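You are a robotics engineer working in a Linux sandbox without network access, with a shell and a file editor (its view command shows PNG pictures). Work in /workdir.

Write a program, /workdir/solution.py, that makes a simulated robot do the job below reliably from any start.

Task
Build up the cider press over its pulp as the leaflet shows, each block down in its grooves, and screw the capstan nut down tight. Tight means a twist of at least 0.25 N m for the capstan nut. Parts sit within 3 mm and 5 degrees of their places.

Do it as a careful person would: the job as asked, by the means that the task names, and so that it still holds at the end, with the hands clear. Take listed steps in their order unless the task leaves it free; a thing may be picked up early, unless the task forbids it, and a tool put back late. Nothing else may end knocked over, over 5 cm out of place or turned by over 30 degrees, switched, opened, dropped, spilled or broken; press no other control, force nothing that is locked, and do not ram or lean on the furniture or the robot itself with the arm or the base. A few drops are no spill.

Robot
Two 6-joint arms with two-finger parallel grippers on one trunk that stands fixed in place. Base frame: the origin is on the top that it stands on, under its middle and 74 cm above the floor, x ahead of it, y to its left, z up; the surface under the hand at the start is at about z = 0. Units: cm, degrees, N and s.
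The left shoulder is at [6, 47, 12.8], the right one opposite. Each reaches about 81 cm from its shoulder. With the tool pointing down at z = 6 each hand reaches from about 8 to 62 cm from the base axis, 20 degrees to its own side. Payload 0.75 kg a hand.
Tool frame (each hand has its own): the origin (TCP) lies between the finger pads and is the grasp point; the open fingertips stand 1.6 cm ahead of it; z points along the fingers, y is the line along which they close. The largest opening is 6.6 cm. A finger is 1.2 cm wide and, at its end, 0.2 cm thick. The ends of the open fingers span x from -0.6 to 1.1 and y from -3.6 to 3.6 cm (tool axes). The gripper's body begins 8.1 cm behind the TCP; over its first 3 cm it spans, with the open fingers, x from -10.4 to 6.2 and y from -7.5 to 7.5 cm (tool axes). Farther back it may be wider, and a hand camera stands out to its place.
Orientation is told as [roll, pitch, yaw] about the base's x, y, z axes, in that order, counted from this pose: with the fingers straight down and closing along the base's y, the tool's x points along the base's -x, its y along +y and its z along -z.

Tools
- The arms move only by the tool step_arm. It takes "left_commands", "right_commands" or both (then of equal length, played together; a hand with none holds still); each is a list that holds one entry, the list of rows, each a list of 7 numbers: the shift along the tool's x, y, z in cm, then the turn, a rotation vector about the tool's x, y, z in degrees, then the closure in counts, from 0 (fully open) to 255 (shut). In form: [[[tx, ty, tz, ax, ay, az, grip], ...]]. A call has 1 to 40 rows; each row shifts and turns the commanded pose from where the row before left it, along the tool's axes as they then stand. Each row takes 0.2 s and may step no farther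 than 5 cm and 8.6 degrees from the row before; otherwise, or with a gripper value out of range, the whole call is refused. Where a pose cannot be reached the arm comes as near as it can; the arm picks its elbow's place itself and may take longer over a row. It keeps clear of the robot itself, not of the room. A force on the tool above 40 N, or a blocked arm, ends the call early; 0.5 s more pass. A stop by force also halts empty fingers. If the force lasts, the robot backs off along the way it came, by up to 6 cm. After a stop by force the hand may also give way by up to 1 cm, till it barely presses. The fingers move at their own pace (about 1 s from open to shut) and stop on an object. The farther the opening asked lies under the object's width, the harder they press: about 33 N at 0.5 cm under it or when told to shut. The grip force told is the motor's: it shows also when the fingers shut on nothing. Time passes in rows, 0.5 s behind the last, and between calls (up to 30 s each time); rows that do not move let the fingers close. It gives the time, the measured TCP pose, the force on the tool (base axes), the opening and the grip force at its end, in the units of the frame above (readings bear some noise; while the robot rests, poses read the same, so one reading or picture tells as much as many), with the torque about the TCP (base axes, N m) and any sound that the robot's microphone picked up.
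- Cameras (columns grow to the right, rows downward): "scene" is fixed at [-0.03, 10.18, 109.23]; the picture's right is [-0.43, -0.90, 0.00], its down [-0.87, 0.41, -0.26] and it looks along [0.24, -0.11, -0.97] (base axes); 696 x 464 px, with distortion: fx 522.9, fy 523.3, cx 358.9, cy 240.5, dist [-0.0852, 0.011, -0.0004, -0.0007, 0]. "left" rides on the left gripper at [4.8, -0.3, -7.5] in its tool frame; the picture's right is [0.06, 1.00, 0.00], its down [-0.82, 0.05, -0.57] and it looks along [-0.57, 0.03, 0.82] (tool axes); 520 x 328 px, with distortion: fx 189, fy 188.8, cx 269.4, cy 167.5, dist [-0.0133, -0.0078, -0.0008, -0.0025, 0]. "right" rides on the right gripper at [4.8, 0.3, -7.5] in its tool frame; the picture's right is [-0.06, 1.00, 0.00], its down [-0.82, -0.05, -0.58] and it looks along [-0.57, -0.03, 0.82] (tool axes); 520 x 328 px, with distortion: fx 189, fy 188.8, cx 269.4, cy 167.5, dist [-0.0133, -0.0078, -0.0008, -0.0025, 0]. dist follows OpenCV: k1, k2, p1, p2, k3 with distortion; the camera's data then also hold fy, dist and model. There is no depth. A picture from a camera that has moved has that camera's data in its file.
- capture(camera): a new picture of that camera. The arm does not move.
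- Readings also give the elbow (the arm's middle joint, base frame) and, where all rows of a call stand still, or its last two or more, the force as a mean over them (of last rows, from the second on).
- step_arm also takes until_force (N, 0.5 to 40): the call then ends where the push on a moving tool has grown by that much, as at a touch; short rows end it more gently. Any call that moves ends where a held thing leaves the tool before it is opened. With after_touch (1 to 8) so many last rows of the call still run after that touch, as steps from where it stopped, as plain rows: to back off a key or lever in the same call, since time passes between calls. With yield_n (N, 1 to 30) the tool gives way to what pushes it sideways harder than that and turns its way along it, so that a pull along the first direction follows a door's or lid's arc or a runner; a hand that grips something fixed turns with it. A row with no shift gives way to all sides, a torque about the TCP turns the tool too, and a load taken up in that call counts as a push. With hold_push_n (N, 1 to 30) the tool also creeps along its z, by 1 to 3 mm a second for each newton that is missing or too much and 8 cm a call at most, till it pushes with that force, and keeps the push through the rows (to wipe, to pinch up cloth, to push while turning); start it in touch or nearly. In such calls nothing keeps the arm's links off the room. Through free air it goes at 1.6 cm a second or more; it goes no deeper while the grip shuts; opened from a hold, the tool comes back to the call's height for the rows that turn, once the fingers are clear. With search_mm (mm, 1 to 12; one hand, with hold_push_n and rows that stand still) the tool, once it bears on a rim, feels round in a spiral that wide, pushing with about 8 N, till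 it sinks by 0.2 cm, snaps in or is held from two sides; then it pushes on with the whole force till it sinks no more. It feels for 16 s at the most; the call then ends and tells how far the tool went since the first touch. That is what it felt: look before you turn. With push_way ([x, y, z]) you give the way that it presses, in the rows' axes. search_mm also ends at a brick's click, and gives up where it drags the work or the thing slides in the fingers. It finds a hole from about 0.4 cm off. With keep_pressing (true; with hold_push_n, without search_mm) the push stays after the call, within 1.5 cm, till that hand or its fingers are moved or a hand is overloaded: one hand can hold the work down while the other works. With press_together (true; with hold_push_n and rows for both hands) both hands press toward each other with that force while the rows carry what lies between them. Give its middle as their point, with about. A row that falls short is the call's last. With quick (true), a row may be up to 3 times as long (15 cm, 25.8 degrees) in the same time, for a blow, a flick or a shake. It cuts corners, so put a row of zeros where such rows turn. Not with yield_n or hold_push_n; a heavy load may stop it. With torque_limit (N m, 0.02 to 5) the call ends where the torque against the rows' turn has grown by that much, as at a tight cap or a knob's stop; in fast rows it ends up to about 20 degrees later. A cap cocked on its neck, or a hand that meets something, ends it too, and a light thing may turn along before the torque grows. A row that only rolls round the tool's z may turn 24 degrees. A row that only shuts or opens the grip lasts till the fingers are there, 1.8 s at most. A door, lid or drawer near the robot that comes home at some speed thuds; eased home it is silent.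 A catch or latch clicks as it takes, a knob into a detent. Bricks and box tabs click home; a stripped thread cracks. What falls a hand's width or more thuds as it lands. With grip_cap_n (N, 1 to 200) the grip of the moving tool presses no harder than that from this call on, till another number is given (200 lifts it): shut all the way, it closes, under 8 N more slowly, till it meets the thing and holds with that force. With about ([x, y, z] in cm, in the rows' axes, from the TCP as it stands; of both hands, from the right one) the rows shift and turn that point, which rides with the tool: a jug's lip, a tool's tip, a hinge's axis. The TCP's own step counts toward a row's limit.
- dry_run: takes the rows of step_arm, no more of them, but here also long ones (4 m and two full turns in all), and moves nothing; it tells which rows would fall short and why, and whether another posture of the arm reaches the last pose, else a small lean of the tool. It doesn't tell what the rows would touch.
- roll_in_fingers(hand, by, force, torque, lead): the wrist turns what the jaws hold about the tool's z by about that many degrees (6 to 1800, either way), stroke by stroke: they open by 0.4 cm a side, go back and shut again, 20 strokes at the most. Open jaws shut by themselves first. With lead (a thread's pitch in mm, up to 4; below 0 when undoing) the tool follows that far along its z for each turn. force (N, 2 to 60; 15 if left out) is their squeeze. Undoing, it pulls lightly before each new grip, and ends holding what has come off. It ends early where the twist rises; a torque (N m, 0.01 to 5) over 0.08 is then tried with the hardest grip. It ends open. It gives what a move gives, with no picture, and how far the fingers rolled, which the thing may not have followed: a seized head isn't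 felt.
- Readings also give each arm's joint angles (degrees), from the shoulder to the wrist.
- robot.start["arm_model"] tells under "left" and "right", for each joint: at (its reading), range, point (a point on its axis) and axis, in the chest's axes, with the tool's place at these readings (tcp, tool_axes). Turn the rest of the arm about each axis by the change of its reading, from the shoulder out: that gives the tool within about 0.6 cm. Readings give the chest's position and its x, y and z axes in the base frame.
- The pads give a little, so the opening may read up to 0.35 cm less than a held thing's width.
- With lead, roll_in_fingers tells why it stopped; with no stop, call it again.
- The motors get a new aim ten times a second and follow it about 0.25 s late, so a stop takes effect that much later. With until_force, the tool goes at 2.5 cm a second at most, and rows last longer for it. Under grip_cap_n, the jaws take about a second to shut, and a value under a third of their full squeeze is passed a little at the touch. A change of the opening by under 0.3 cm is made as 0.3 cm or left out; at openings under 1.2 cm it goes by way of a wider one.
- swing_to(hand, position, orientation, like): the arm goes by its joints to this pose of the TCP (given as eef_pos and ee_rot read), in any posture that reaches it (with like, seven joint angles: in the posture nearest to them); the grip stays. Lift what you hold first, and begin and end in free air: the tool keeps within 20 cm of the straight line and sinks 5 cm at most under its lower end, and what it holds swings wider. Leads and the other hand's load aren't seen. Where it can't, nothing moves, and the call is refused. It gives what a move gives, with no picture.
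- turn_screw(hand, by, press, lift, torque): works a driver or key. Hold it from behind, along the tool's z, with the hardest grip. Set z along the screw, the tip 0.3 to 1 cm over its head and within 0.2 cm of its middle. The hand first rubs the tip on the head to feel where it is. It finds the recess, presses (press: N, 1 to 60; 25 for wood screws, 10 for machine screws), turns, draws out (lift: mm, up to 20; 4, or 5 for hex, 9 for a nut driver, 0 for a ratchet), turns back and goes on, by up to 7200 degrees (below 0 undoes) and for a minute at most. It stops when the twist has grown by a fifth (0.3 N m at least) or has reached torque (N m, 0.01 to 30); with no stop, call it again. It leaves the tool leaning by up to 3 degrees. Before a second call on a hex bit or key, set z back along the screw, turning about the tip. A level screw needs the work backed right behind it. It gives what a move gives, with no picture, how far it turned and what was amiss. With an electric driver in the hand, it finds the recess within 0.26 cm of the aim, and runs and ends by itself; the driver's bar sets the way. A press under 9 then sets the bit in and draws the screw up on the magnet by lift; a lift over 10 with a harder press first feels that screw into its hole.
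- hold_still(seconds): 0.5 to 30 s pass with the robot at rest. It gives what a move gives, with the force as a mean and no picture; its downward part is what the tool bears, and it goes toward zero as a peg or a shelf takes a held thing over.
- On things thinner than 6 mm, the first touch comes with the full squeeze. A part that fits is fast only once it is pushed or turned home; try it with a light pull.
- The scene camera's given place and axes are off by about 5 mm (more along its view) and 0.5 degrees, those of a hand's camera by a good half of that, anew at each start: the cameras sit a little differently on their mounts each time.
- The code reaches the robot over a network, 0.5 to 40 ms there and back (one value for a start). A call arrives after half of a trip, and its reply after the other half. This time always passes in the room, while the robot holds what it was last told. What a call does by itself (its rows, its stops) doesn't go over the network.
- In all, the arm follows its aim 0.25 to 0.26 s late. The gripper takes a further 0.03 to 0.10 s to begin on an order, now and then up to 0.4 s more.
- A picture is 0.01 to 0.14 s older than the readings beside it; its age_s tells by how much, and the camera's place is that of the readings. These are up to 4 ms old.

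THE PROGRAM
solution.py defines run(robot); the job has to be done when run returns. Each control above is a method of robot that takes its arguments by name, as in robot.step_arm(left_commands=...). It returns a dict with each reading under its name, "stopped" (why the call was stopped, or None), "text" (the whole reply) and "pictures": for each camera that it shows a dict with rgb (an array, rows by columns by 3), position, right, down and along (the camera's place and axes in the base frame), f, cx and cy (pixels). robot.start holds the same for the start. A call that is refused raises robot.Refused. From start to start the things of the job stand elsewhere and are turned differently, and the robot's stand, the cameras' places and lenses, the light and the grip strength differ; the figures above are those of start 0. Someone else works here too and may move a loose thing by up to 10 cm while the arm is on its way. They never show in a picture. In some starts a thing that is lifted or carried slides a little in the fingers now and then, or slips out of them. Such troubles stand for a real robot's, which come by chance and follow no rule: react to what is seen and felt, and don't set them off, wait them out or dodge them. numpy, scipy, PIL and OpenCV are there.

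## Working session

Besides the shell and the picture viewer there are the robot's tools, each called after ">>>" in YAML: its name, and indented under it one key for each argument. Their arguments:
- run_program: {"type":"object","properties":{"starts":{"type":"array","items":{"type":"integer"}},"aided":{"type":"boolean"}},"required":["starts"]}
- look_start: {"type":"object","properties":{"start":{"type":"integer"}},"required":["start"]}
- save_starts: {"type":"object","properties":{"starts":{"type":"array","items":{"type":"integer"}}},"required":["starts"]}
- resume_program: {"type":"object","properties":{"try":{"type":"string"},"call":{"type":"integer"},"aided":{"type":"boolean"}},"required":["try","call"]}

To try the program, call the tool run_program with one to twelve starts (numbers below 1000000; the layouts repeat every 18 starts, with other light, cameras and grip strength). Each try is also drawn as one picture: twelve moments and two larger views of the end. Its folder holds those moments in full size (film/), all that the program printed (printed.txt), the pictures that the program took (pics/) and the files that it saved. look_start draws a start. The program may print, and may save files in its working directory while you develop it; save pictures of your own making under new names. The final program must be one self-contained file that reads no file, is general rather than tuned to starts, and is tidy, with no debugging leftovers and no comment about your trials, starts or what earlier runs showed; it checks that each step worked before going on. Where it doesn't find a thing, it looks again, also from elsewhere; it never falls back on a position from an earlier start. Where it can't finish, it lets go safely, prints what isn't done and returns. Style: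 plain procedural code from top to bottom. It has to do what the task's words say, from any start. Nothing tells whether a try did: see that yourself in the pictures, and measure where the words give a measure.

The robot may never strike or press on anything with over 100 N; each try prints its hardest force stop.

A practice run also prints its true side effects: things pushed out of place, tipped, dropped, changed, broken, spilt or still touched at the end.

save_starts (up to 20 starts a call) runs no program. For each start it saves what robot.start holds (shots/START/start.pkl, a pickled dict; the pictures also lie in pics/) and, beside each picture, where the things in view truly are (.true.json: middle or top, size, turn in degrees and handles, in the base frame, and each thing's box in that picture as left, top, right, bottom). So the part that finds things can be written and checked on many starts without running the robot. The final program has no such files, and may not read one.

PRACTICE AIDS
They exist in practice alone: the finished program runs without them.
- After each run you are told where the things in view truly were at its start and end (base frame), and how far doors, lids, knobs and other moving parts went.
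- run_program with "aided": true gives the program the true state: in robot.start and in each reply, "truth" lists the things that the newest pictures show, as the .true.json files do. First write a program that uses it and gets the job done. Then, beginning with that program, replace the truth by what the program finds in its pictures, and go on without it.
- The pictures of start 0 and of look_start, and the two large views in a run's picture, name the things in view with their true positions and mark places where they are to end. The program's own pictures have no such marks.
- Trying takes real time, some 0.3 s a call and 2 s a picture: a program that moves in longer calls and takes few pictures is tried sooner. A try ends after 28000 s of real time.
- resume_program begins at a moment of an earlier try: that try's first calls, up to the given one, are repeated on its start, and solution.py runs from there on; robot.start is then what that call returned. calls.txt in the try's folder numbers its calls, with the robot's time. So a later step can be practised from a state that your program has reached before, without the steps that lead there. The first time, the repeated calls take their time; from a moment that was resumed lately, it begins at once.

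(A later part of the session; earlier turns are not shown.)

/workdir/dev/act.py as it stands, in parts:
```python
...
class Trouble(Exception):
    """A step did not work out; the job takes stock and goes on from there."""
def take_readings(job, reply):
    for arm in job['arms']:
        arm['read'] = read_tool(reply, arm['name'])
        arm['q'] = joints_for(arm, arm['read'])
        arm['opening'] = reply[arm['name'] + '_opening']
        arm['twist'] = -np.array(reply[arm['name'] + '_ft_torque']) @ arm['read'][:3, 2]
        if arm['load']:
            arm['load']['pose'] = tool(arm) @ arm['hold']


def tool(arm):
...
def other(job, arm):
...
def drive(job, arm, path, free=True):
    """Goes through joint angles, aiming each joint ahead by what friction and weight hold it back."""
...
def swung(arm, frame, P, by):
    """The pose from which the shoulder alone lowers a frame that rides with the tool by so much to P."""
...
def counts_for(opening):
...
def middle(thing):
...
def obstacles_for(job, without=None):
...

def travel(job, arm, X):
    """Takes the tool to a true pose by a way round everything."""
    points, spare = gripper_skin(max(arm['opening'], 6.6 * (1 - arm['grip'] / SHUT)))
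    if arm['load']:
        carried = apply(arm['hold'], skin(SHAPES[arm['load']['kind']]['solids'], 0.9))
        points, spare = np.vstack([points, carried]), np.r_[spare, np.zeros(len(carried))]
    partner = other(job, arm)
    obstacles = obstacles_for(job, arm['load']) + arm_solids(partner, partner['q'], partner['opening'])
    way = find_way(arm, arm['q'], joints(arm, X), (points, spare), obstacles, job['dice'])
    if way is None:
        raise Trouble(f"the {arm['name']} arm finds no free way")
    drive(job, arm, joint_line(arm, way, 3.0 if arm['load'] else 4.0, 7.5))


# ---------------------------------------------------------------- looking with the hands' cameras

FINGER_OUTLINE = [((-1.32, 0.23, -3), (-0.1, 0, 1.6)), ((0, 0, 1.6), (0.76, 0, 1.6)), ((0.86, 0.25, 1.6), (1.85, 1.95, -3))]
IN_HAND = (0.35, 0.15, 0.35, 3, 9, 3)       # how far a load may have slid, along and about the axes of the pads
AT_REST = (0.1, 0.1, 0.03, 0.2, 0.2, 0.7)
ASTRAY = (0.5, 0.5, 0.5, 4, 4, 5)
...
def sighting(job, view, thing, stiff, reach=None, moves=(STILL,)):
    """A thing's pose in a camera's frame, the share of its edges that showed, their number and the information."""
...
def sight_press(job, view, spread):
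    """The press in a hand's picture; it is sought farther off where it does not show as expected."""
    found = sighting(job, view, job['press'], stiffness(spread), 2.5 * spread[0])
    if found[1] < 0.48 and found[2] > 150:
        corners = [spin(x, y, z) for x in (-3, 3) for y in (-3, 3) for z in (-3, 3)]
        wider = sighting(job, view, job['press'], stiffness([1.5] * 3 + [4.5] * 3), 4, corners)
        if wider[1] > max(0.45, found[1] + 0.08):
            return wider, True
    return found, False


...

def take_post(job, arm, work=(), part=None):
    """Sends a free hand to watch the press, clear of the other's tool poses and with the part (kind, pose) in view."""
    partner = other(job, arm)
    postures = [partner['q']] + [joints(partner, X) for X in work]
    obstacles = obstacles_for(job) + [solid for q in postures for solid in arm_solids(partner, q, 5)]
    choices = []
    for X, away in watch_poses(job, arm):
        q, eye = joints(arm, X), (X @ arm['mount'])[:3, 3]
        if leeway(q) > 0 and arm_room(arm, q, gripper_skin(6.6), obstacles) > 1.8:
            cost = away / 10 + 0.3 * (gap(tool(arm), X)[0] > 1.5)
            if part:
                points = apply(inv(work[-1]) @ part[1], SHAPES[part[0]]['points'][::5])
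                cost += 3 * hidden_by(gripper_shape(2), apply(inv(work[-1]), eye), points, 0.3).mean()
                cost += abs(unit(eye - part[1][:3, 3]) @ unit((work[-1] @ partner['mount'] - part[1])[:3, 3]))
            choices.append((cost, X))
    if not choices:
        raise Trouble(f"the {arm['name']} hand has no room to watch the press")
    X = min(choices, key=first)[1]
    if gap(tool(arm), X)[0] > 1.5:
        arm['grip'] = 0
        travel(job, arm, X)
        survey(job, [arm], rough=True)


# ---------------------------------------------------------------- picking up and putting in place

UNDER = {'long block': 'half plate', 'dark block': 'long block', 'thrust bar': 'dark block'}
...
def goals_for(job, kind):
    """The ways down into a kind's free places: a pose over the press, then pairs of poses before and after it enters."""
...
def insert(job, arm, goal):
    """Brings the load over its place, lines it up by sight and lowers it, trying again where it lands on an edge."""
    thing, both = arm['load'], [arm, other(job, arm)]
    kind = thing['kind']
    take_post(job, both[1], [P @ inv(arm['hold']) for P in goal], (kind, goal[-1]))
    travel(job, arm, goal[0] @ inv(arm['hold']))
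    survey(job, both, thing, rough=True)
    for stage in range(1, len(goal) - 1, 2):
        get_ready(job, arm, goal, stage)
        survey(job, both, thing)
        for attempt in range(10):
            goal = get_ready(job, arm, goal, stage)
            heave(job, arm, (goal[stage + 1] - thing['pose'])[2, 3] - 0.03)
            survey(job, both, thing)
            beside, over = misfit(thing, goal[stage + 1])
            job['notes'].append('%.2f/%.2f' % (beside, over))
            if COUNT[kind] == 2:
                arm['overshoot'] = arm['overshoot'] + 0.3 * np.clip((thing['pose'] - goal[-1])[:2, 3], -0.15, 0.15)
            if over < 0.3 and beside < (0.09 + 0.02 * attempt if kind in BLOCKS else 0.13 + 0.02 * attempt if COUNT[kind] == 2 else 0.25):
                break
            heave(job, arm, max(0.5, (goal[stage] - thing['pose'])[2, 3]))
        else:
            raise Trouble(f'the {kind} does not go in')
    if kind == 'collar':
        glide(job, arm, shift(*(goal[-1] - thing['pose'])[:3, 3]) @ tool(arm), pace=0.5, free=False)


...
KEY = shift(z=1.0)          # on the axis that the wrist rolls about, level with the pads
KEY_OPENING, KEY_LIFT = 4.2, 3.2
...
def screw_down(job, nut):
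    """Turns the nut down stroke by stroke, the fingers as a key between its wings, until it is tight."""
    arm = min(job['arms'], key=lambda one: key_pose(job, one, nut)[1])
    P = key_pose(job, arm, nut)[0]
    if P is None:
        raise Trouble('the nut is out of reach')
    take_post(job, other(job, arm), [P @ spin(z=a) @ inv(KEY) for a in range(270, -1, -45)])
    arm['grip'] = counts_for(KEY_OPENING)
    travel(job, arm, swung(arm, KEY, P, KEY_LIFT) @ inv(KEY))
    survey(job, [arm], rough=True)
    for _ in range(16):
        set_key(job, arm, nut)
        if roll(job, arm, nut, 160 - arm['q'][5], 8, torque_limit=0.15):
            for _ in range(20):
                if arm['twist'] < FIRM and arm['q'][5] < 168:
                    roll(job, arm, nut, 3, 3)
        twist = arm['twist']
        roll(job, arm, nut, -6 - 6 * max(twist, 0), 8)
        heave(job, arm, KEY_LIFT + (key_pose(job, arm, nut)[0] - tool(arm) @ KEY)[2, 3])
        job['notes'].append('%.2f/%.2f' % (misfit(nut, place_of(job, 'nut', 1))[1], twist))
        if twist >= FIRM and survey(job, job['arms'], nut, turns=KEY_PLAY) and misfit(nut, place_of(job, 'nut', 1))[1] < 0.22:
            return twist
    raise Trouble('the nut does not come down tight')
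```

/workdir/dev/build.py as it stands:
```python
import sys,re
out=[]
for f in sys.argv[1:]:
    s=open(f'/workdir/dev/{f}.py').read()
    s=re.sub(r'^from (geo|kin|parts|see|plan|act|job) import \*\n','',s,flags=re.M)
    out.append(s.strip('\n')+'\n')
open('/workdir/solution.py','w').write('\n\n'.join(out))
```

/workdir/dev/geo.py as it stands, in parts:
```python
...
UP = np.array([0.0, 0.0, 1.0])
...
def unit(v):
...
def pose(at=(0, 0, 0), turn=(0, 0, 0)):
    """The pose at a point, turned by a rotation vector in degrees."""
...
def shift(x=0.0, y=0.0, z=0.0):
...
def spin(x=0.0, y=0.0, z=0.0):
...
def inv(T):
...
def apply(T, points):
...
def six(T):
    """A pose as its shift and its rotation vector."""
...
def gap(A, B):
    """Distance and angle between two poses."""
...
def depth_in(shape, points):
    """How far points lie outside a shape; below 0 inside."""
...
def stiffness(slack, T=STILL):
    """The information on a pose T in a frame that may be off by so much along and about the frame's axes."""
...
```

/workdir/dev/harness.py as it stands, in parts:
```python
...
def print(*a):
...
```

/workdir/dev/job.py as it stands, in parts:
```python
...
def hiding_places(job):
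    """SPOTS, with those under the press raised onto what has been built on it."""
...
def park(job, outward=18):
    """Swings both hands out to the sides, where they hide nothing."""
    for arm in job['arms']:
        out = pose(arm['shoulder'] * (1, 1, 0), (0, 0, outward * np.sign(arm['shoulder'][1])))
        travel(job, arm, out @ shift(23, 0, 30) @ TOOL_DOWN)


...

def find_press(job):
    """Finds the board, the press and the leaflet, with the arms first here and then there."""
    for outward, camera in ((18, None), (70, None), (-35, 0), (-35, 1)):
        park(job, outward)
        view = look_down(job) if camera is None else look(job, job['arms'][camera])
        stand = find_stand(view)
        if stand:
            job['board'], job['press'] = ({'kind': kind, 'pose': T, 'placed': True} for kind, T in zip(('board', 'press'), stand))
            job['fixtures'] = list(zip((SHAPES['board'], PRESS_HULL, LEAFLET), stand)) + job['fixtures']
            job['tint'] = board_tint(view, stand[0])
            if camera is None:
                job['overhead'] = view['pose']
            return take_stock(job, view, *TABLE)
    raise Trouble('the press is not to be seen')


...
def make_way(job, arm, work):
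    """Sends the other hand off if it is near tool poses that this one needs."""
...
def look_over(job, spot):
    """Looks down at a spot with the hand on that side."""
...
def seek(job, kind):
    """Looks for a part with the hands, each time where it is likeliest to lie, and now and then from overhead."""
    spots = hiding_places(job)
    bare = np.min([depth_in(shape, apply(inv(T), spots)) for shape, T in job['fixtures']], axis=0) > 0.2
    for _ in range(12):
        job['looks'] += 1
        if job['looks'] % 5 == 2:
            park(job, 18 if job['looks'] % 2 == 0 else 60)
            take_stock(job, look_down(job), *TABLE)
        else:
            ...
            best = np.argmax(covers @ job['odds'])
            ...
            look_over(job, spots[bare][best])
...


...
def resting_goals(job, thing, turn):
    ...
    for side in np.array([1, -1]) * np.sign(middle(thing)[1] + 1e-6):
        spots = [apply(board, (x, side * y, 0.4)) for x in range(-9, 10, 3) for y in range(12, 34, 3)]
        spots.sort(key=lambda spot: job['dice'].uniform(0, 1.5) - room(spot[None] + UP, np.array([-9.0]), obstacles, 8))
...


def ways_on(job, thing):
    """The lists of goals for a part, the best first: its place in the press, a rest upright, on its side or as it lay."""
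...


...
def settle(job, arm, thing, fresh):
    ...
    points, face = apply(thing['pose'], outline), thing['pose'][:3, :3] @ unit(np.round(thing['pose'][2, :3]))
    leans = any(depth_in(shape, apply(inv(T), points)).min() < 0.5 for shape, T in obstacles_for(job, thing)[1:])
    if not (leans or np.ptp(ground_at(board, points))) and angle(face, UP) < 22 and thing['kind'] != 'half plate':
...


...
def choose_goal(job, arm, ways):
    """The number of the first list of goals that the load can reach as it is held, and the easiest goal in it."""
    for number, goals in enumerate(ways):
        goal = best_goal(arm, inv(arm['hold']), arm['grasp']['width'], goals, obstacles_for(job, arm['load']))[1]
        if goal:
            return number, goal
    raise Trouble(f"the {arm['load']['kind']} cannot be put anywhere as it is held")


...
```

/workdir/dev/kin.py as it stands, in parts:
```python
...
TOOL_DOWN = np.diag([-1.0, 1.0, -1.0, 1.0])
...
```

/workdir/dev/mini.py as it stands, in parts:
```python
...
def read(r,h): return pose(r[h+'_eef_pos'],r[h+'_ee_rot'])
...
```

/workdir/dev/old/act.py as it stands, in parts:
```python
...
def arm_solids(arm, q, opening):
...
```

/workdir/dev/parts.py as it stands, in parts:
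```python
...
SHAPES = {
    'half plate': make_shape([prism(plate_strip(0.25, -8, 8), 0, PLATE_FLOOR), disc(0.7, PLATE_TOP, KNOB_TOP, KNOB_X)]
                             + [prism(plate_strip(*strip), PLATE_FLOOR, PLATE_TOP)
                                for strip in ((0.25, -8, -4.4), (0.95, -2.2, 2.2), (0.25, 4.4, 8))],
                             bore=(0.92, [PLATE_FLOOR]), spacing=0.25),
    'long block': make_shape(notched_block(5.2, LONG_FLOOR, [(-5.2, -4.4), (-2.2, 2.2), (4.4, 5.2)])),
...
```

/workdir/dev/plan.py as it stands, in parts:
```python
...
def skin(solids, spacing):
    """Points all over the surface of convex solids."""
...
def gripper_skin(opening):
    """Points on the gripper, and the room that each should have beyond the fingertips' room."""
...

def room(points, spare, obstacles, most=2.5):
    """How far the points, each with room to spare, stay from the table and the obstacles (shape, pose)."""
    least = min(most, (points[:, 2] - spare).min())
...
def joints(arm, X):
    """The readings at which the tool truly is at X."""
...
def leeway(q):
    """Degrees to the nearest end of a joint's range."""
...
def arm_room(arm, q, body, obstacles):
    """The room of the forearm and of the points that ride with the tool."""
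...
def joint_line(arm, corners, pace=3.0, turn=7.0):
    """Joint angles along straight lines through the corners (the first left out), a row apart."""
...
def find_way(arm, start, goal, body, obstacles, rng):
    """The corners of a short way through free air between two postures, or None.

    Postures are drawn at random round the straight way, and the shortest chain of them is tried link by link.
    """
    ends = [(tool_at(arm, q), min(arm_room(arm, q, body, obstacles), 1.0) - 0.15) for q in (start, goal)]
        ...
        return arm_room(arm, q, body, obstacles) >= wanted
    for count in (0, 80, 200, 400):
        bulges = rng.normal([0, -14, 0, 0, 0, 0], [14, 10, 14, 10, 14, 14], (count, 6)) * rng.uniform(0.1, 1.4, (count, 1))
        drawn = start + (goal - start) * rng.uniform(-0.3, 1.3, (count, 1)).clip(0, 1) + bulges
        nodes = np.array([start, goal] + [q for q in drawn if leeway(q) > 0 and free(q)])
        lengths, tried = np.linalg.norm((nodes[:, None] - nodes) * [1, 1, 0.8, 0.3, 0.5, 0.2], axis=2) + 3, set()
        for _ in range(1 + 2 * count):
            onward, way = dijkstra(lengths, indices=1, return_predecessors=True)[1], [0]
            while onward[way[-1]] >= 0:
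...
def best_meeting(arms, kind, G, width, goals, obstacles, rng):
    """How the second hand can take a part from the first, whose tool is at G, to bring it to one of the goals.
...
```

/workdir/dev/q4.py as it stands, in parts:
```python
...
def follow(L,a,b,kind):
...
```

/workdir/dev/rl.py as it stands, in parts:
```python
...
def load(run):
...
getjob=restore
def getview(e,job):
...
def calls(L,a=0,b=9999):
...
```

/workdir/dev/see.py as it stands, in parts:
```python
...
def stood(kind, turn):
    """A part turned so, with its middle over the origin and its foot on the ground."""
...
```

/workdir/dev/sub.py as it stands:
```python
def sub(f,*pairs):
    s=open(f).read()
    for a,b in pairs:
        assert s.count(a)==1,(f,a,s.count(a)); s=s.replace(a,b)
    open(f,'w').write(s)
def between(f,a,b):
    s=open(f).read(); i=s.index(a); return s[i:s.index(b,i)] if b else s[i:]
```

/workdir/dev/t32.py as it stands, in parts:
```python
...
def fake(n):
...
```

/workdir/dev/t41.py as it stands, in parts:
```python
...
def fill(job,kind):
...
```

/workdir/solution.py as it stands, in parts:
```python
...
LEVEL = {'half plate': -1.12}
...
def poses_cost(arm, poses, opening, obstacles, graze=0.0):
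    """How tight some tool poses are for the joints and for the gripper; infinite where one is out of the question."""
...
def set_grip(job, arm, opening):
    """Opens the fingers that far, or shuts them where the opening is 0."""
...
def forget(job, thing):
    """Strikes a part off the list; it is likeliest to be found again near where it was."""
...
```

View /workdir/v/a.png

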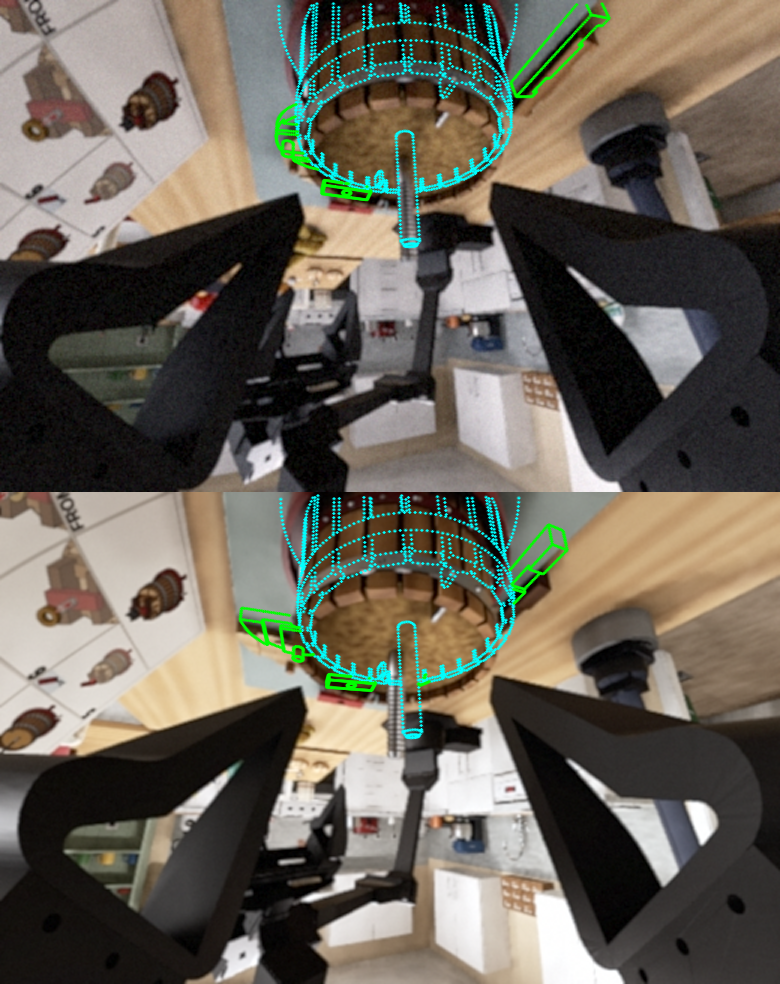

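```bash
cd /workdir/dev; export OPENBLAS_NUM_THREADS=1; cat t42.out; cat > c11.py <<'EOF'
from rl import *
import time
cases=[]
for d in sorted(glob.glob('/workdir/runs/02[1-5]*')):
    try: L=load(os.path.basename(d))
    except Exception: continue
    if 'stack' not in L[1] or 'find_press' not in L[1]['stack']: continue
    for e in L[4:9]:
        if e['call']=='capture' and 'take_post' in e['stack']:
            j=getjob(e['job']); v,arm=getview(e,j); cases.append((d[-11:],e['n'],j,v))
print(len(cases))
def line_moves(v,j,rolls,depths,tilts):
    T=inv(v['pose'])@j['press']['pose']; w=unit(T[:3,:3].T@T[:3,3]); side=unit(np.cross(w,UP))
    return [pose(w*d,w*r+side*t) for r in rolls for d in depths for t in tilts]
for name,n,j,v in cases:
    f=sighting(j,v,j['press'],stiffness([1.5]*3+[4.5]*3),3.75)
    if f[1]>0.48: continue
    old=sight_press(j,v,np.repeat([1.5,4.5],3))[0]; t0=time.time()
    g=sighting(j,v,j['press'],stiffness([1.5]*3+[4.5]*3),4.5,line_moves(v,j,(-5,0,5),(-1.2,0,1.2),(-4,0,4))); dt=time.time()-t0
    T=inv(v['pose'])@j['press']['pose']; w=unit(T[:3,:3].T@T[:3,3]); side=unit(np.cross(w,UP)); m=six(inv(T)@g[0]); A=np.array([w,side,np.cross(w,side)])
    print(name,n,'first %.2f old %.2f new %.2f'%(f[1],old[1],g[1]),(A@m[:3]).round(1),(A@m[3:]).round(1),'%.1fs'%dt,flush=True)
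EOF
python3 c11.py
```

```text
long block end 44,-19:Rr1R 13s | 22,14:L 6s | 45,25:L 5s | 31,-12:Rp 15s | 30,-21:R 1s | 15,1:Lp 21s
76
021_start41 5 first 0.45 old 0.45 new 0.45 [-0.4 -0.4  0.1] [-0.9  0.8 -2.3] 3.1s
/022_start3 7 first 0.46 old 0.46 new 0.46 [-0.1  0.3  0.4] [ 0.  -0.7 -0.4] 3.3s
023_start57 5 first 0.35 old 0.55 new 0.55 [ 0.3  0.8 -1.7] [-2.   2.4 -0.8] 3.0s
023_start63 7 first 0.33 old 0.33 new 0.52 [ 0.9  0.2 -1.8] [-0.8  2.1 -0.7] 2.8s
023_start64 5 first 0.44 old 0.44 new 0.44 [0.3 0.4 0.4] [-1.1 -1.4  0.8] 3.3s
023_start66 5 first 0.34 old 0.34 new 0.46 [-1.   0.4  0.3] [-2.8  0.4 -0.7] 3.5s
023_start66 7 first 0.31 old 0.31 new 0.52 [ 0.4  1.  -1.9] [4.  3.  1.1] 3.4s
023_start69 5 first 0.47 old 0.47 new 0.47 [0.8 0.5 2.1] [-1.9 -4.7 -1.4] 3.0s
023_start70 5 first 0.29 old 0.61 new 0.61 [ 0.8 -1.1 -1. ] [-5.3  1.1 -2.6] 2.3s
024_start78 5 first 0.41 old 0.41 new 0.56 [ 1.8 -0.4  0.2] [-0.1 -2.3 -0.8] 1.8s
025_start78 5 first 0.42 old 0.42 new 0.57 [ 1.7 -0.3  0.2] [-0.2 -2.2 -0.9] 1.7s
```

```bash
cd /workdir/dev; export OPENBLAS_NUM_THREADS=1; python3 - <<'EOF'
from sub import *
sub('act.py',("""        corners = [spin(x, y, z) for x in (-3, 3) for y in (-3, 3) for z in (-3, 3)]
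        wider = sighting(job, view, job['press'], stiffness([1.5] * 3 + [4.5] * 3), 4, corners)
        if wider[1] > max(0.45, found[1] + 0.08):
""","""        line = unit(inv(found[0])[:3, 3])
        moves = [pose(line * depth, line * roll + np.cross(line, UP) * tilt)
                 for depth in (-1.2, 0, 1.2) for roll in (-5, 0, 5) for tilt in (-4, 0, 4)]
        wider = sighting(job, view, job['press'], stiffness([1.5] * 3 + [4.5] * 3), 4.5, moves)
        if wider[1] > max(0.42, found[1] + 0.08):
"""))
EOF
cat t42.out; tail -n +17 c7.out | grep -v '^2[0-9][0-9] '; cat > c12.py <<'EOF'
from rl import *
for run,n in (('023:63',168),('023:68',117)):
    L=load(run); calls(L,n-4,n+2); j=getjob(L[n+1]['job']); arm=next(a for a in j['arms'] if a['load']); p=other(j,arm); th=arm['load']
    print(middle(th).round(1),th['pose'][2,:3].round(2),'q',arm['q'].round(),'partner',p['q'].round(),tool(p)[:3,3].round())
    points,spare=gripper_skin(arm['opening']); c=apply(arm['hold'],skin(SHAPES[th['kind']]['solids'],.9)); body=(np.vstack([points,c]),np.r_[spare,np.zeros(len(c))])
    ob=obstacles_for(j,th)+arm_solids(p,p['q'],p['opening'])
    print('start room',[round(arm_room(arm,arm['q'],body,[o]),1) for o in ob],leeway(arm['q']))
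    number,goal=choose_goal(j,arm,ways_on(j,th)); print(number)
    if number>1:
        m=best_meeting([arm,p],th['kind'],inv(arm['hold']),arm['grasp']['width'],goals_for(j,th['kind']),obstacles_for(j,th),j['dice']); X=m[1]@inv(arm['hold'])
    else: X=goal[0]@inv(arm['hold'])
    q=joints(arm,X); print('goal',q.round(),[round(arm_room(arm,q,body,[o]),1) for o in ob])
    for k in range(4):
        w=find_way(arm,arm['q'],q,body,ob,np.random.default_rng(k)); print(None if w is None else np.round(w).tolist())
EOF
python3 c12.py
```

```text
long block end 44,-19:Rr1R 13s | 22,14:L 6s | 45,25:L 5s | 31,-12:Rp 15s | 30,-21:R 1s | 15,1:Lp 21s
long block 180 34,19:Lp 11s | 22,19:Lp 12s | 38,-19:FAIL(the long block) 12s | 35,16:Lp 19s | 41,21:Lp 19s | 22,-27:Rp 20s
half plate knob 16,18:Lp 17s | 31,-17:Rp 16s | 25,-21:Rp 11s | 32,26:Lp 10s | 29,-16:Rp 8s | 30,15:Lp 11s
85 nut [27.6, -12.3, 2.3] t 180 | 104:- 106:-
85 dark block [31.2, -16.2, 2.1] t 90 | 122:d1.3 t105 s0.54 10s 124:d1.1 t101 s0.66 8s
85 dark block [30.7, -19.0, 2.5] t 68 | 235:d0.9 t84 s0.49 15s 237:d1.0 t69 s0.62 17s
164 417.6 take/line_up r2 p[52.4, -16.41, 2.35] F[-17 -10  22] op3.98 
165 418.5 take/line_up r2 p[52.4, -16.41, 2.34] F[-13  -9  23] op3.98 
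166 419.4 take/set_grip r1 p[52.19, -16.32, 2.17] F[-15  -8  23] op2.53 
167 421.2 glide r6 p[51.87, -16.54, 4.17] F[ 0  1 -8] op2.51 
168  regard_load/look right
    !! Trying again, since the right arm finds no free way.
169 452.4 free_hands/get_clear/draw_back r3 p[51.76, -16.75, 5.03] F[-3 -1 -5] op2.51 
170 462.6 free_hands/get_clear/set_down r39 p[22.16, -21.0, 5.83] F[ 2  8 -1] op2.51 
[ 51.6 -14.8   3.3] [0.01 0.97 0.24] q [25. 42. 77. 36. 42. 85.] partner [-31.  30.  59. -44.  87.  82.] [40. 10. 25.]
start room [np.float64(1.0), np.float64(2.0), np.float64(0.2), np.float64(2.0), np.float64(2.0), np.float64(2.0), np.float64(2.0), np.float64(2.0), np.float64(2.0), np.float64(2.0), np.float64(2.0), np.float64(2.0), np.float64(2.0), np.float64(2.0), np.float64(2.0), np.float64(2.0), np.float64(2.0), np.float64(2.0), np.float64(2.0)] 27.96006336133187
2
goal [ 80.  53.  41. -70.  49. 118.] [2.5, 2.5, 2.5, 2.5, 2.5, 2.5, 2.5, 2.5, 2.5, 2.5, 2.5, 2.5, 2.5, 2.5, 2.5, 2.5, 2.5, 2.5, 2.5]
[[25.0, 42.0, 77.0, 36.0, 42.0, 85.0], [36.0, 27.0, 75.0, 3.0, 39.0, 106.0], [72.0, 17.0, 65.0, 13.0, 36.0, 88.0], [80.0, 53.0, 41.0, -70.0, 49.0, 118.0]]
None
None
None
113 244.3 pass_over/let_go/set_grip r1 p[27.76, -17.15, 12.61] F[ 3  1 -4] op3.58 
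114 246.1 pass_over/let_go/draw_back r6 p[29.28, -20.51, 15.5] F[ 3  3 -6] op3.58 
115  pass_over/regard_load/look left
116 250.5 insert/take_post/travel r15 p[33.37, -11.09, 26.09] F[ 2  0 -4] op6.58 
117  insert/take_post/survey right
    !! Trying again, since the left arm finds no free way.
118 280.4 free_hands/get_clear/draw_back l4 p[19.82, -16.86, 16.86] F[-1  9 -5] op1.93 
119 293.6 free_hands/get_clear/set_down l39 p[33.79, 16.52, 8.11] F[ 1 -2  4] op1.93 
[ 22.3 -17.4  13.4] [0.27 0.6  0.75] q [-80.  51.  41.   9.  53.  72.] partner [ 40.   9.  86.  35.  57. -57.] [ 33. -11.  26.]
start room [2.5, 2.5, 2.5, 2.5, 2.5, 2.5, 2.5, 2.5, 2.5, 2.5, 2.5, 2.5, 2.5, 2.5, 2.5, 2.5, 2.5, 2.5, 2.5] 21.1604618173114
0
goal [-66.  32.  56.  16.  83. 111.] [2.5, np.float64(0.9), 2.5, 2.5, 2.5, 2.5, 2.5, np.float64(1.7), np.float64(1.6), 2.5, 2.5, 2.5, 2.5, 2.5, 2.5, 2.5, 2.5, 2.5, 2.5]
None
None
None
None
```

```bash
cd /workdir/dev; export OPENBLAS_NUM_THREADS=1; python3 - <<'EOF'
from sub import *
sub('plan.py',("    for count in (0, 80, 200, 400):\n","    for count, power in ((0, 1), (80, 1), (300, 2), (900, 2), (1500, 3)):\n"),
("""        lengths, tried = np.linalg.norm((nodes[:, None] - nodes) * [1, 1, 0.8, 0.3, 0.5, 0.2], axis=2) + 3, set()
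        for _ in range(1 + 2 * count):
""","""        lengths, tried = (np.linalg.norm((nodes[:, None] - nodes) * [1, 1, 0.8, 0.3, 0.5, 0.2], axis=2) + 3 * power) ** power, set()
        for _ in range(min(1 + count, 250)):
"""),
("the shortest chain of them is tried link by link.\n","the shortest chain of them is tried link by link;\n    in later rounds short links are preferred.\n"))
sub('c12.py',("w=find_way(arm,arm['q'],q,body,ob,np.random.default_rng(k)); print(None if w is None else np.round(w).tolist())","t0=time.time(); w=find_way(arm,arm['q'],q,body,ob,np.random.default_rng(k)); print(round(time.time()-t0),None if w is None else np.round(w).astype(int).tolist())"),("calls(L,n-4,n+2); ",""))
EOF
python3 c12.py | grep -v "^start\|^goal"
```

```text
[ 51.6 -14.8   3.3] [0.01 0.97 0.24] q [25. 42. 77. 36. 42. 85.] partner [-31.  30.  59. -44.  87.  82.] [40. 10. 25.]
2
7 [[25, 42, 77, 36, 42, 85], [31, 39, 70, 22, 50, 83], [36, 38, 59, -6, 55, 95], [41, 30, 56, -17, 45, 99], [51, 24, 52, -32, 52, 110], [62, 20, 53, -23, 56, 93], [74, 31, 56, -30, 55, 114], [79, 45, 43, -38, 60, 107], [80, 53, 41, -70, 49, 118]]
8 [[25, 42, 77, 36, 42, 85], [29, 40, 73, 36, 45, 90], [33, 39, 67, 14, 42, 94], [40, 37, 62, 6, 45, 93], [56, 27, 59, -13, 51, 123], [74, 20, 55, -30, 57, 119], [77, 36, 47, -57, 40, 115], [81, 40, 47, -67, 47, 125], [82, 49, 45, -72, 47, 122], [80, 53, 41, -70, 49, 118]]
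7 [[25, 42, 77, 36, 42, 85], [28, 37, 74, 28, 41, 91], [34, 36, 67, 15, 39, 92], [44, 30, 61, -8, 44, 84], [57, 27, 54, -32, 46, 86], [76, 29, 55, -28, 55, 97], [79, 45, 52, -66, 53, 113], [81, 50, 43, -71, 52, 117], [80, 53, 41, -70, 49, 118]]
6 [[25, 42, 77, 36, 42, 85], [35, 40, 70, 21, 42, 90], [40, 40, 67, -1, 41, 102], [48, 32, 52, -20, 44, 104], [65, 24, 36, -57, 30, 126], [77, 41, 34, -66, 42, 119], [82, 46, 41, -68, 48, 115], [80, 53, 41, -70, 49, 118]]
[ 22.3 -17.4  13.4] [0.27 0.6  0.75] q [-80.  51.  41.   9.  53.  72.] partner [ 40.   9.  86.  35.  57. -57.] [ 33. -11.  26.]
0
33 None
32 [[-80, 51, 41, 9, 53, 72], [-80, 48, 43, 10, 58, 76], [-80, 45, 43, 11, 58, 80], [-80, 40, 45, 10, 61, 73], [-81, 32, 43, 3, 61, 40], [-76, 30, 43, 7, 73, 67], [-72, 28, 46, 14, 79, 90], [-70, 27, 49, 17, 86, 103], [-67, 30, 56, 17, 85, 112], [-66, 32, 56, 16, 83, 111]]
32 None
35 None
```

```bash
cd /workdir/dev; export OPENBLAS_NUM_THREADS=1; cat > e9f.py <<'EOF'
from sub import *
sub('plan.py',("(300, 2), (900, 2), (1500, 3)):","(300, 2), (900, 2)):"))
sub('act.py',
 ('''def travel(job, arm, X):
    """Takes the tool to a true pose by a way round everything."""''','''def parked(arm, outward=18):
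    """A tool pose out to the side, where the arm hides nothing."""
    return pose(arm['shoulder'] * (1, 1, 0), (0, 0, outward * np.sign(arm['shoulder'][1]))) @ shift(23, 0, 30) @ TOOL_DOWN


def travel(job, arm, X, insist=True):
    """Takes the tool to a true pose by a way round everything; if there is none, the other hand gives way."""'''),
 ("""    if way is None:
        raise Trouble(f"the {arm['name']} arm finds no free way")
    drive(job, arm, joint_line(arm, way, 3.0 if arm['load'] else 4.0, 7.5))
""","""    if way:
        drive(job, arm, joint_line(arm, way, 3.0 if arm['load'] else 4.0, 7.5))
    elif insist and partner['load'] is None:
        travel(job, partner, parked(partner), False)
        travel(job, arm, X, False)
    else:
        raise Trouble(f"the {arm['name']} arm finds no free way")
"""),
 ("""# ---------------------------------------------------------------- picking up and putting in place
""","""def go_to_work(job, arm, X, work, part=None):
    \"\"\"Takes a hand to X over the press, with the other at its post to watch.\"\"\"
    partner = other(job, arm)
    take_post(job, partner, work, part)
    post = tool(partner)
    travel(job, arm, X)
    if gap(tool(partner), post)[0] > 3:
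        take_post(job, partner, work, part)


# ---------------------------------------------------------------- picking up and putting in place
"""),
 ("""    take_post(job, both[1], [P @ inv(arm['hold']) for P in goal], (kind, goal[-1]))
    travel(job, arm, goal[0] @ inv(arm['hold']))
""","""    go_to_work(job, arm, goal[0] @ inv(arm['hold']), [P @ inv(arm['hold']) for P in goal], (kind, goal[-1]))
"""),
 ("""    take_post(job, other(job, arm), [P @ spin(z=a) @ inv(KEY) for a in range(270, -1, -45)])
    arm['grip'] = counts_for(KEY_OPENING)
    travel(job, arm, swung(arm, KEY, P, KEY_LIFT) @ inv(KEY))
""","""    arm['grip'] = counts_for(KEY_OPENING)
    go_to_work(job, arm, swung(arm, KEY, P, KEY_LIFT) @ inv(KEY), [P @ spin(z=a) @ inv(KEY) for a in range(270, -1, -45)])
"""))
sub('job.py',
 ("""    \"\"\"Swings both hands out to the sides, where they hide nothing.\"\"\"
    for arm in job['arms']:
        out = pose(arm['shoulder'] * (1, 1, 0), (0, 0, outward * np.sign(arm['shoulder'][1])))
        travel(job, arm, out @ shift(23, 0, 30) @ TOOL_DOWN)
""","""    for arm in job['arms']:
        travel(job, arm, parked(arm, outward))
"""),
 ("""and the easiest goal in it.\"\"\"
    for number, goals in enumerate(ways):""","""and the easiest goal in it.

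    Where it can reach none, the goal is the place that it was taken from.
    \"\"\"
    for number, goals in enumerate(ways):"""),
 ("""    raise Trouble(f"the {arm['load']['kind']} cannot be put anywhere as it is held")
""","""    return np.inf, [shift(z=by) @ arm['load']['lay'] for by in (3.4, 0.4)]
"""))
EOF
python3 e9f.py; cat > c13.py <<'EOF'
from rl import *
from q4 import follow
L=load('023:64'); follow(L,186,237,'thrust bar')
EOF
python3 c13.py | cut -c1-200 | grep -v "take/line_up\b.*glide" | awk 'NR<4 || /regard|set_grip|look_about|take /'
```

```text
    -> 0.06/0.12
186 approach/travel l [34.66, 28.67, 10.54] op5.47 true [([31.0, 30.0, 2.7], 0.0, 0)] est [([31.02, 30.55, 2.27], 11)]
187 approach/look_about  true [([31.0, 30.0, 2.7], 0.0, 0)] est [([30.7, 30.5, 2.79], 1)]
189 take  true [([31.0, 30.0, 2.7], 0.0, 0)] est [([30.8, 30.5, 2.83], 1)]
191 take/set_grip l [31.51, 30.08, 4.13] op2.77 true [([31.0, 29.9, 2.7], 0.0, 0)] est [([30.8, 30.5, 2.83], 1)]
193 regard_load  true [([31.0, 30.0, 6.7], 0.0, 0)] est [([30.76, 30.52, 6.83], 1)]
195 set_down/regard_load  true [([33.8, 13.4, 4.8], 90.0, 0)] est [([33.96, 13.97, 4.89], 0)]
200 let_go/set_grip l [34.1, 13.46, 3.06] op3.78 true [([33.9, 13.3, 1.7], 89.0, 0)] est [([34.1, 13.9, 1.85], 1)]
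203 approach/look_about  true [([33.9, 13.3, 1.7], 89.0, 0)] est []
207 approach/look_about  true [([33.9, 13.3, 1.7], 89.0, 0)] est [([33.91, 13.41, 1.92], 6)]
209 take  true [([33.9, 13.3, 1.7], 89.0, 0)] est [([33.86, 13.56, 2.14], 6)]
219 take/set_grip l [33.82, 12.56, 3.08] op2.81 true [([33.9, 13.4, 1.7], 88.0, 2)] est [([33.86, 13.56, 2.14], 6)]
221 regard_load  true [([33.5, 13.8, 4.8], 87.0, 2)] est [([33.41, 14.06, 5.36], 3)]
223 set_down/regard_load  true [([27.9, 22.4, 4.2], -121.0, 2)] est [([27.88, 23.16, 4.73], 1)]
228 let_go/set_grip l [28.99, 22.93, 3.24] op3.78 true [([28.2, 22.1, 1.7], -120.0, 0)] est [([28.16, 22.88, 2.2], 2)]
231 approach/look_about  true [([28.2, 22.1, 1.7], -120.0, 0)] est [([27.93, 22.2, 1.78], 1)]
233 take  true [([28.2, 22.1, 1.7], -120.0, 0)] est [([27.92, 22.21, 1.76], 1)]
235 take/set_grip l [27.89, 21.63, 3.15] op2.77 true [([28.1, 22.1, 1.7], -121.0, 0)] est [([27.92, 22.21, 1.76], 1)]
237 regard_load  true [([28.1, 22.2, 5.9], -121.0, 0)] est [([27.84, 22.33, 5.93], 0)]
```

```bash
cd /workdir/dev; export OPENBLAS_NUM_THREADS=1; cat > e9g.py <<'EOF'
from sub import *
sub('plan.py',("def room(points",'''def distances(points, obstacles):
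    """How far each point lies from the nearest obstacle (shape, pose), at the least."""
    return np.min([depth_in(shape, apply(inv(T), points)) for shape, T in obstacles], axis=0)


def room(points'''),("from the table and the obstacles (shape, pose).","from the table and the obstacles."))
sub('job.py',
 ("np.min([depth_in(shape, apply(inv(T), spots)) for shape, T in job['fixtures']], axis=0) > 0.2","distances(spots, job['fixtures']) > 0.2"),
 ("any(depth_in(shape, apply(inv(T), points)).min() < 0.5 for shape, T in obstacles_for(job, thing)[1:])","distances(points, obstacles_for(job, thing)[1:]).min() < 0.5"),
 (between('job.py',"        spots = [apply(board, (x, side","def ways_on"),
"""        spots = apply(board, [(x, side * y, 0.4) for x in range(-9, 10, 3) for y in range(15, 34, 3)])
        roomiest = np.argsort(job['dice'].uniform(0, 1.5, len(spots)) - np.minimum(distances(spots, obstacles), 8))[:4]
        poses += [pose(spot, (0, 0, a)) @ stood(kind, turn) for spot in spots[roomiest] for a in range(0, 360, 30)]
    return [[shift(z=3) @ P, P] for P in poses if distances(apply(P, body), obstacles).min() > 1.0]


"""))
EOF
python3 e9g.py; (timeout 550 python3 t32.py 0 1 2 3 4 5 6 7 8 > t32a.out 2>&1 &); timeout 550 python3 t32.py 9 10 11 12 13 14 15 16 17; sleep 20; cat t32a.out
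```

```text
9 9 hL15:2s hL7:1s lR**7n:10s lR22:8s dR7:7s dR**17nG:40s tL30:2s cR30:11s nR22:1s
10 9 hL15:1s hL15:2s lR22:8s lR22:6s dR7:8s dR30:5s tL52:5s cR15:12s nR15:2s
11 9 hL7:1s hL0:2s lR22:9s lR22:7s dR7:7s dR15:6s tL30:2s cR30:13s nR22:1s
12 9 hL7:1s hL7:1s lR22:8s lR22:5s dL7:7s dR7:4s tL30:2s cR30:13s nR22:3s
13 9 hL7:1s hL7:0s lR22:4s lR22:7s dR7:8s dR7:3s tL30:2s cR30:11s nR22:1s
14 9 hL7:1s hL7:1s lR**22:8s lR22:7s dR7:8s dR7:6s tL30:2s cR30:11s nR22:1s
15 9 hL7:1s hL15:1s lR22:5s lR22:7s dR7:7s dR7:3s tL30:2s cR30:12s nR22:1s
16 9 hL0:0s hL0:0s lR22:6s lR22:8s dR15:3s dR15:4s tL30:2s cR22:11s nR22:1s
17 9 hL7:1s hL7:0s lR22:8s lR22:6s dR7:6s dR15:3s tL30:2s cR30:10s nR22:1s
0 9 hL7:1s hL7:1s lR22:9s lR22:7s dR7:8s dR7:7s tL30:2s cR30:12s nR22:1s
1 9 hL7:0s hL7:0s lR22:6s lR22:6s dR7:6s dR7:4s tL30:2s cR30:14s nR22:1s
2 9 hL7:0s hL7:0s lR22:5s lR22:6s dR7:8s dR7:4s tL30:2s cR30:13s nR22:2s
3 9 hL7:1s hL7:1s lL**22:8s lR22:8s dR7:8s dR15:3s tL30:2s cR30:13s nR22:1s
4 9 hL7:1s hL7:1s lR22:8s lR30:8s dR7:7s dR15:4s tL30:3s cR30:14s nR22:1s
5 9 hL7:1s hL7:1s lR0:8s lR22:6s dR**22:7s dR7:5s tL30:2s cR30:10s nR22:0s
6 9 hL7:0s hL7:0s lR22:6s lR15:7s dR7:7s dR7:5s tL30:2s cR30:11s nR22:2s
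7 9 hL7:1s hL7:1s lR15:13s lR22:6s dR7:8s dR7:4s tL30:3s cR30:12s nR22:1s
8 9 hL7:0s hL7:0s lR22:8s lR22:6s dR7:3s dR15:3s tL30:2s cR30:11s nR22:1s
```

```bash
cd /workdir/dev; export OPENBLAS_NUM_THREADS=1; cat > x8.py <<'EOF'
CPU_CAP=1100
_regard=regard_load; DROPS={}
def regard_load(job,arm):
    _regard(job,arm)
    if not DROPS:
        rng=np.random.default_rng(int(abs(job['robot'].start['left_eef_pos'][0])*1000+abs(job['robot'].start['right_eef_pos'][1])*77))
        DROPS.update(rng=rng,kinds=[str(rng.choice(['half plate','long block','dark block','none'])),str(rng.choice(['thrust bar','collar','nut','nut']))])
    thing,rng=arm['load'],DROPS['rng']; kind=thing['kind']
    if kind not in DROPS['kinds']: return
    DROPS['kinds'].remove(kind); X=tool(arm); top=job['press']['pose'][:3,3]; over=rng.uniform()<0.3
    ob=obstacles_for(job,thing)
    for k in range(200):
        to=np.r_[top[:2]+unit(X[:2,3]-top[:2])*rng.uniform(3,8),top[2]+LEVEL[kind]+rng.uniform(6,9)] if over else np.r_[X[:2,3]+rng.uniform(0,0.45)*(top[:2]-X[:2,3]),rng.uniform(15,23)]
        Y=pose(to,rng.normal(0,[20,20,20]))@shift(*-X[:3,3])@X
        if poses_cost(arm,[Y],4,ob)<1.5 and distances(apply(Y@arm['hold'],SHAPES[kind]['points']),ob).min()>1.5: break
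    else: return
    make_way(job,arm,[Y]); travel(job,arm,Y)
    arm['load']=None; set_grip(job,arm,6.6); forget(job,thing); job['robot'].hold_still(seconds=1)
    raise Trouble('DROP %s%s'%(kind,' over the press'*over))
EOF
python3 build.py geo kin parts see plan act job harness x8; python3 -m pyflakes ../solution.py 2>&1 | head; python3 - <<'EOF'
import ast,builtins
src=open('/workdir/solution.py').read(); t=ast.parse(src)
names=set(dir(builtins))
for n in ast.walk(t):
    if isinstance(n,(ast.FunctionDef,ast.ClassDef)): names.add(n.name)
    if isinstance(n,ast.Name) and isinstance(n.ctx,ast.Store): names.add(n.id)
    if isinstance(n,ast.arg): names.add(n.arg)
    if isinstance(n,ast.alias): names.add((n.asname or n.name).split('.')[0])
    if isinstance(n,ast.ExceptHandler) and n.name: names.add(n.name)
print({n.id for n in ast.walk(t) if isinstance(n,ast.Name)}-names)
EOF
cat > c14.py <<'EOF'
# flow check: can a hand look down at the press top, and does find_press run on logged pictures
from t41 import *
import job as J
for n in (0,10,16):
    job=fake(n)
    for kind in ('half plate','dark block','nut'):
        fill(job,kind); spots=hiding_places(job); bare=distances(spots,job['fixtures'])>.2; top=spots[bare&(spots[:,2]>5)]; ok=[]
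        J.make_way=lambda *a:None; J.travel=lambda *a:None; J.look_about=lambda *a:ok.append(1)
        for s in top: look_over(job,s)
        print(n,kind,len(top),len(ok),top[0][2].round(1))
EOF
python3 c14.py
```

```text
python3.13: No module named pyflakes
{'STATE'}
0 half plate 22 22 15.2
0 dark block 22 22 18.5
0 nut 22 22 22.4
10 half plate 22 22 15.2
10 dark block 22 22 18.5
10 nut 22 22 22.4
16 half plate 22 22 15.2
16 dark block 22 22 18.5
16 nut 22 22 22.4
```

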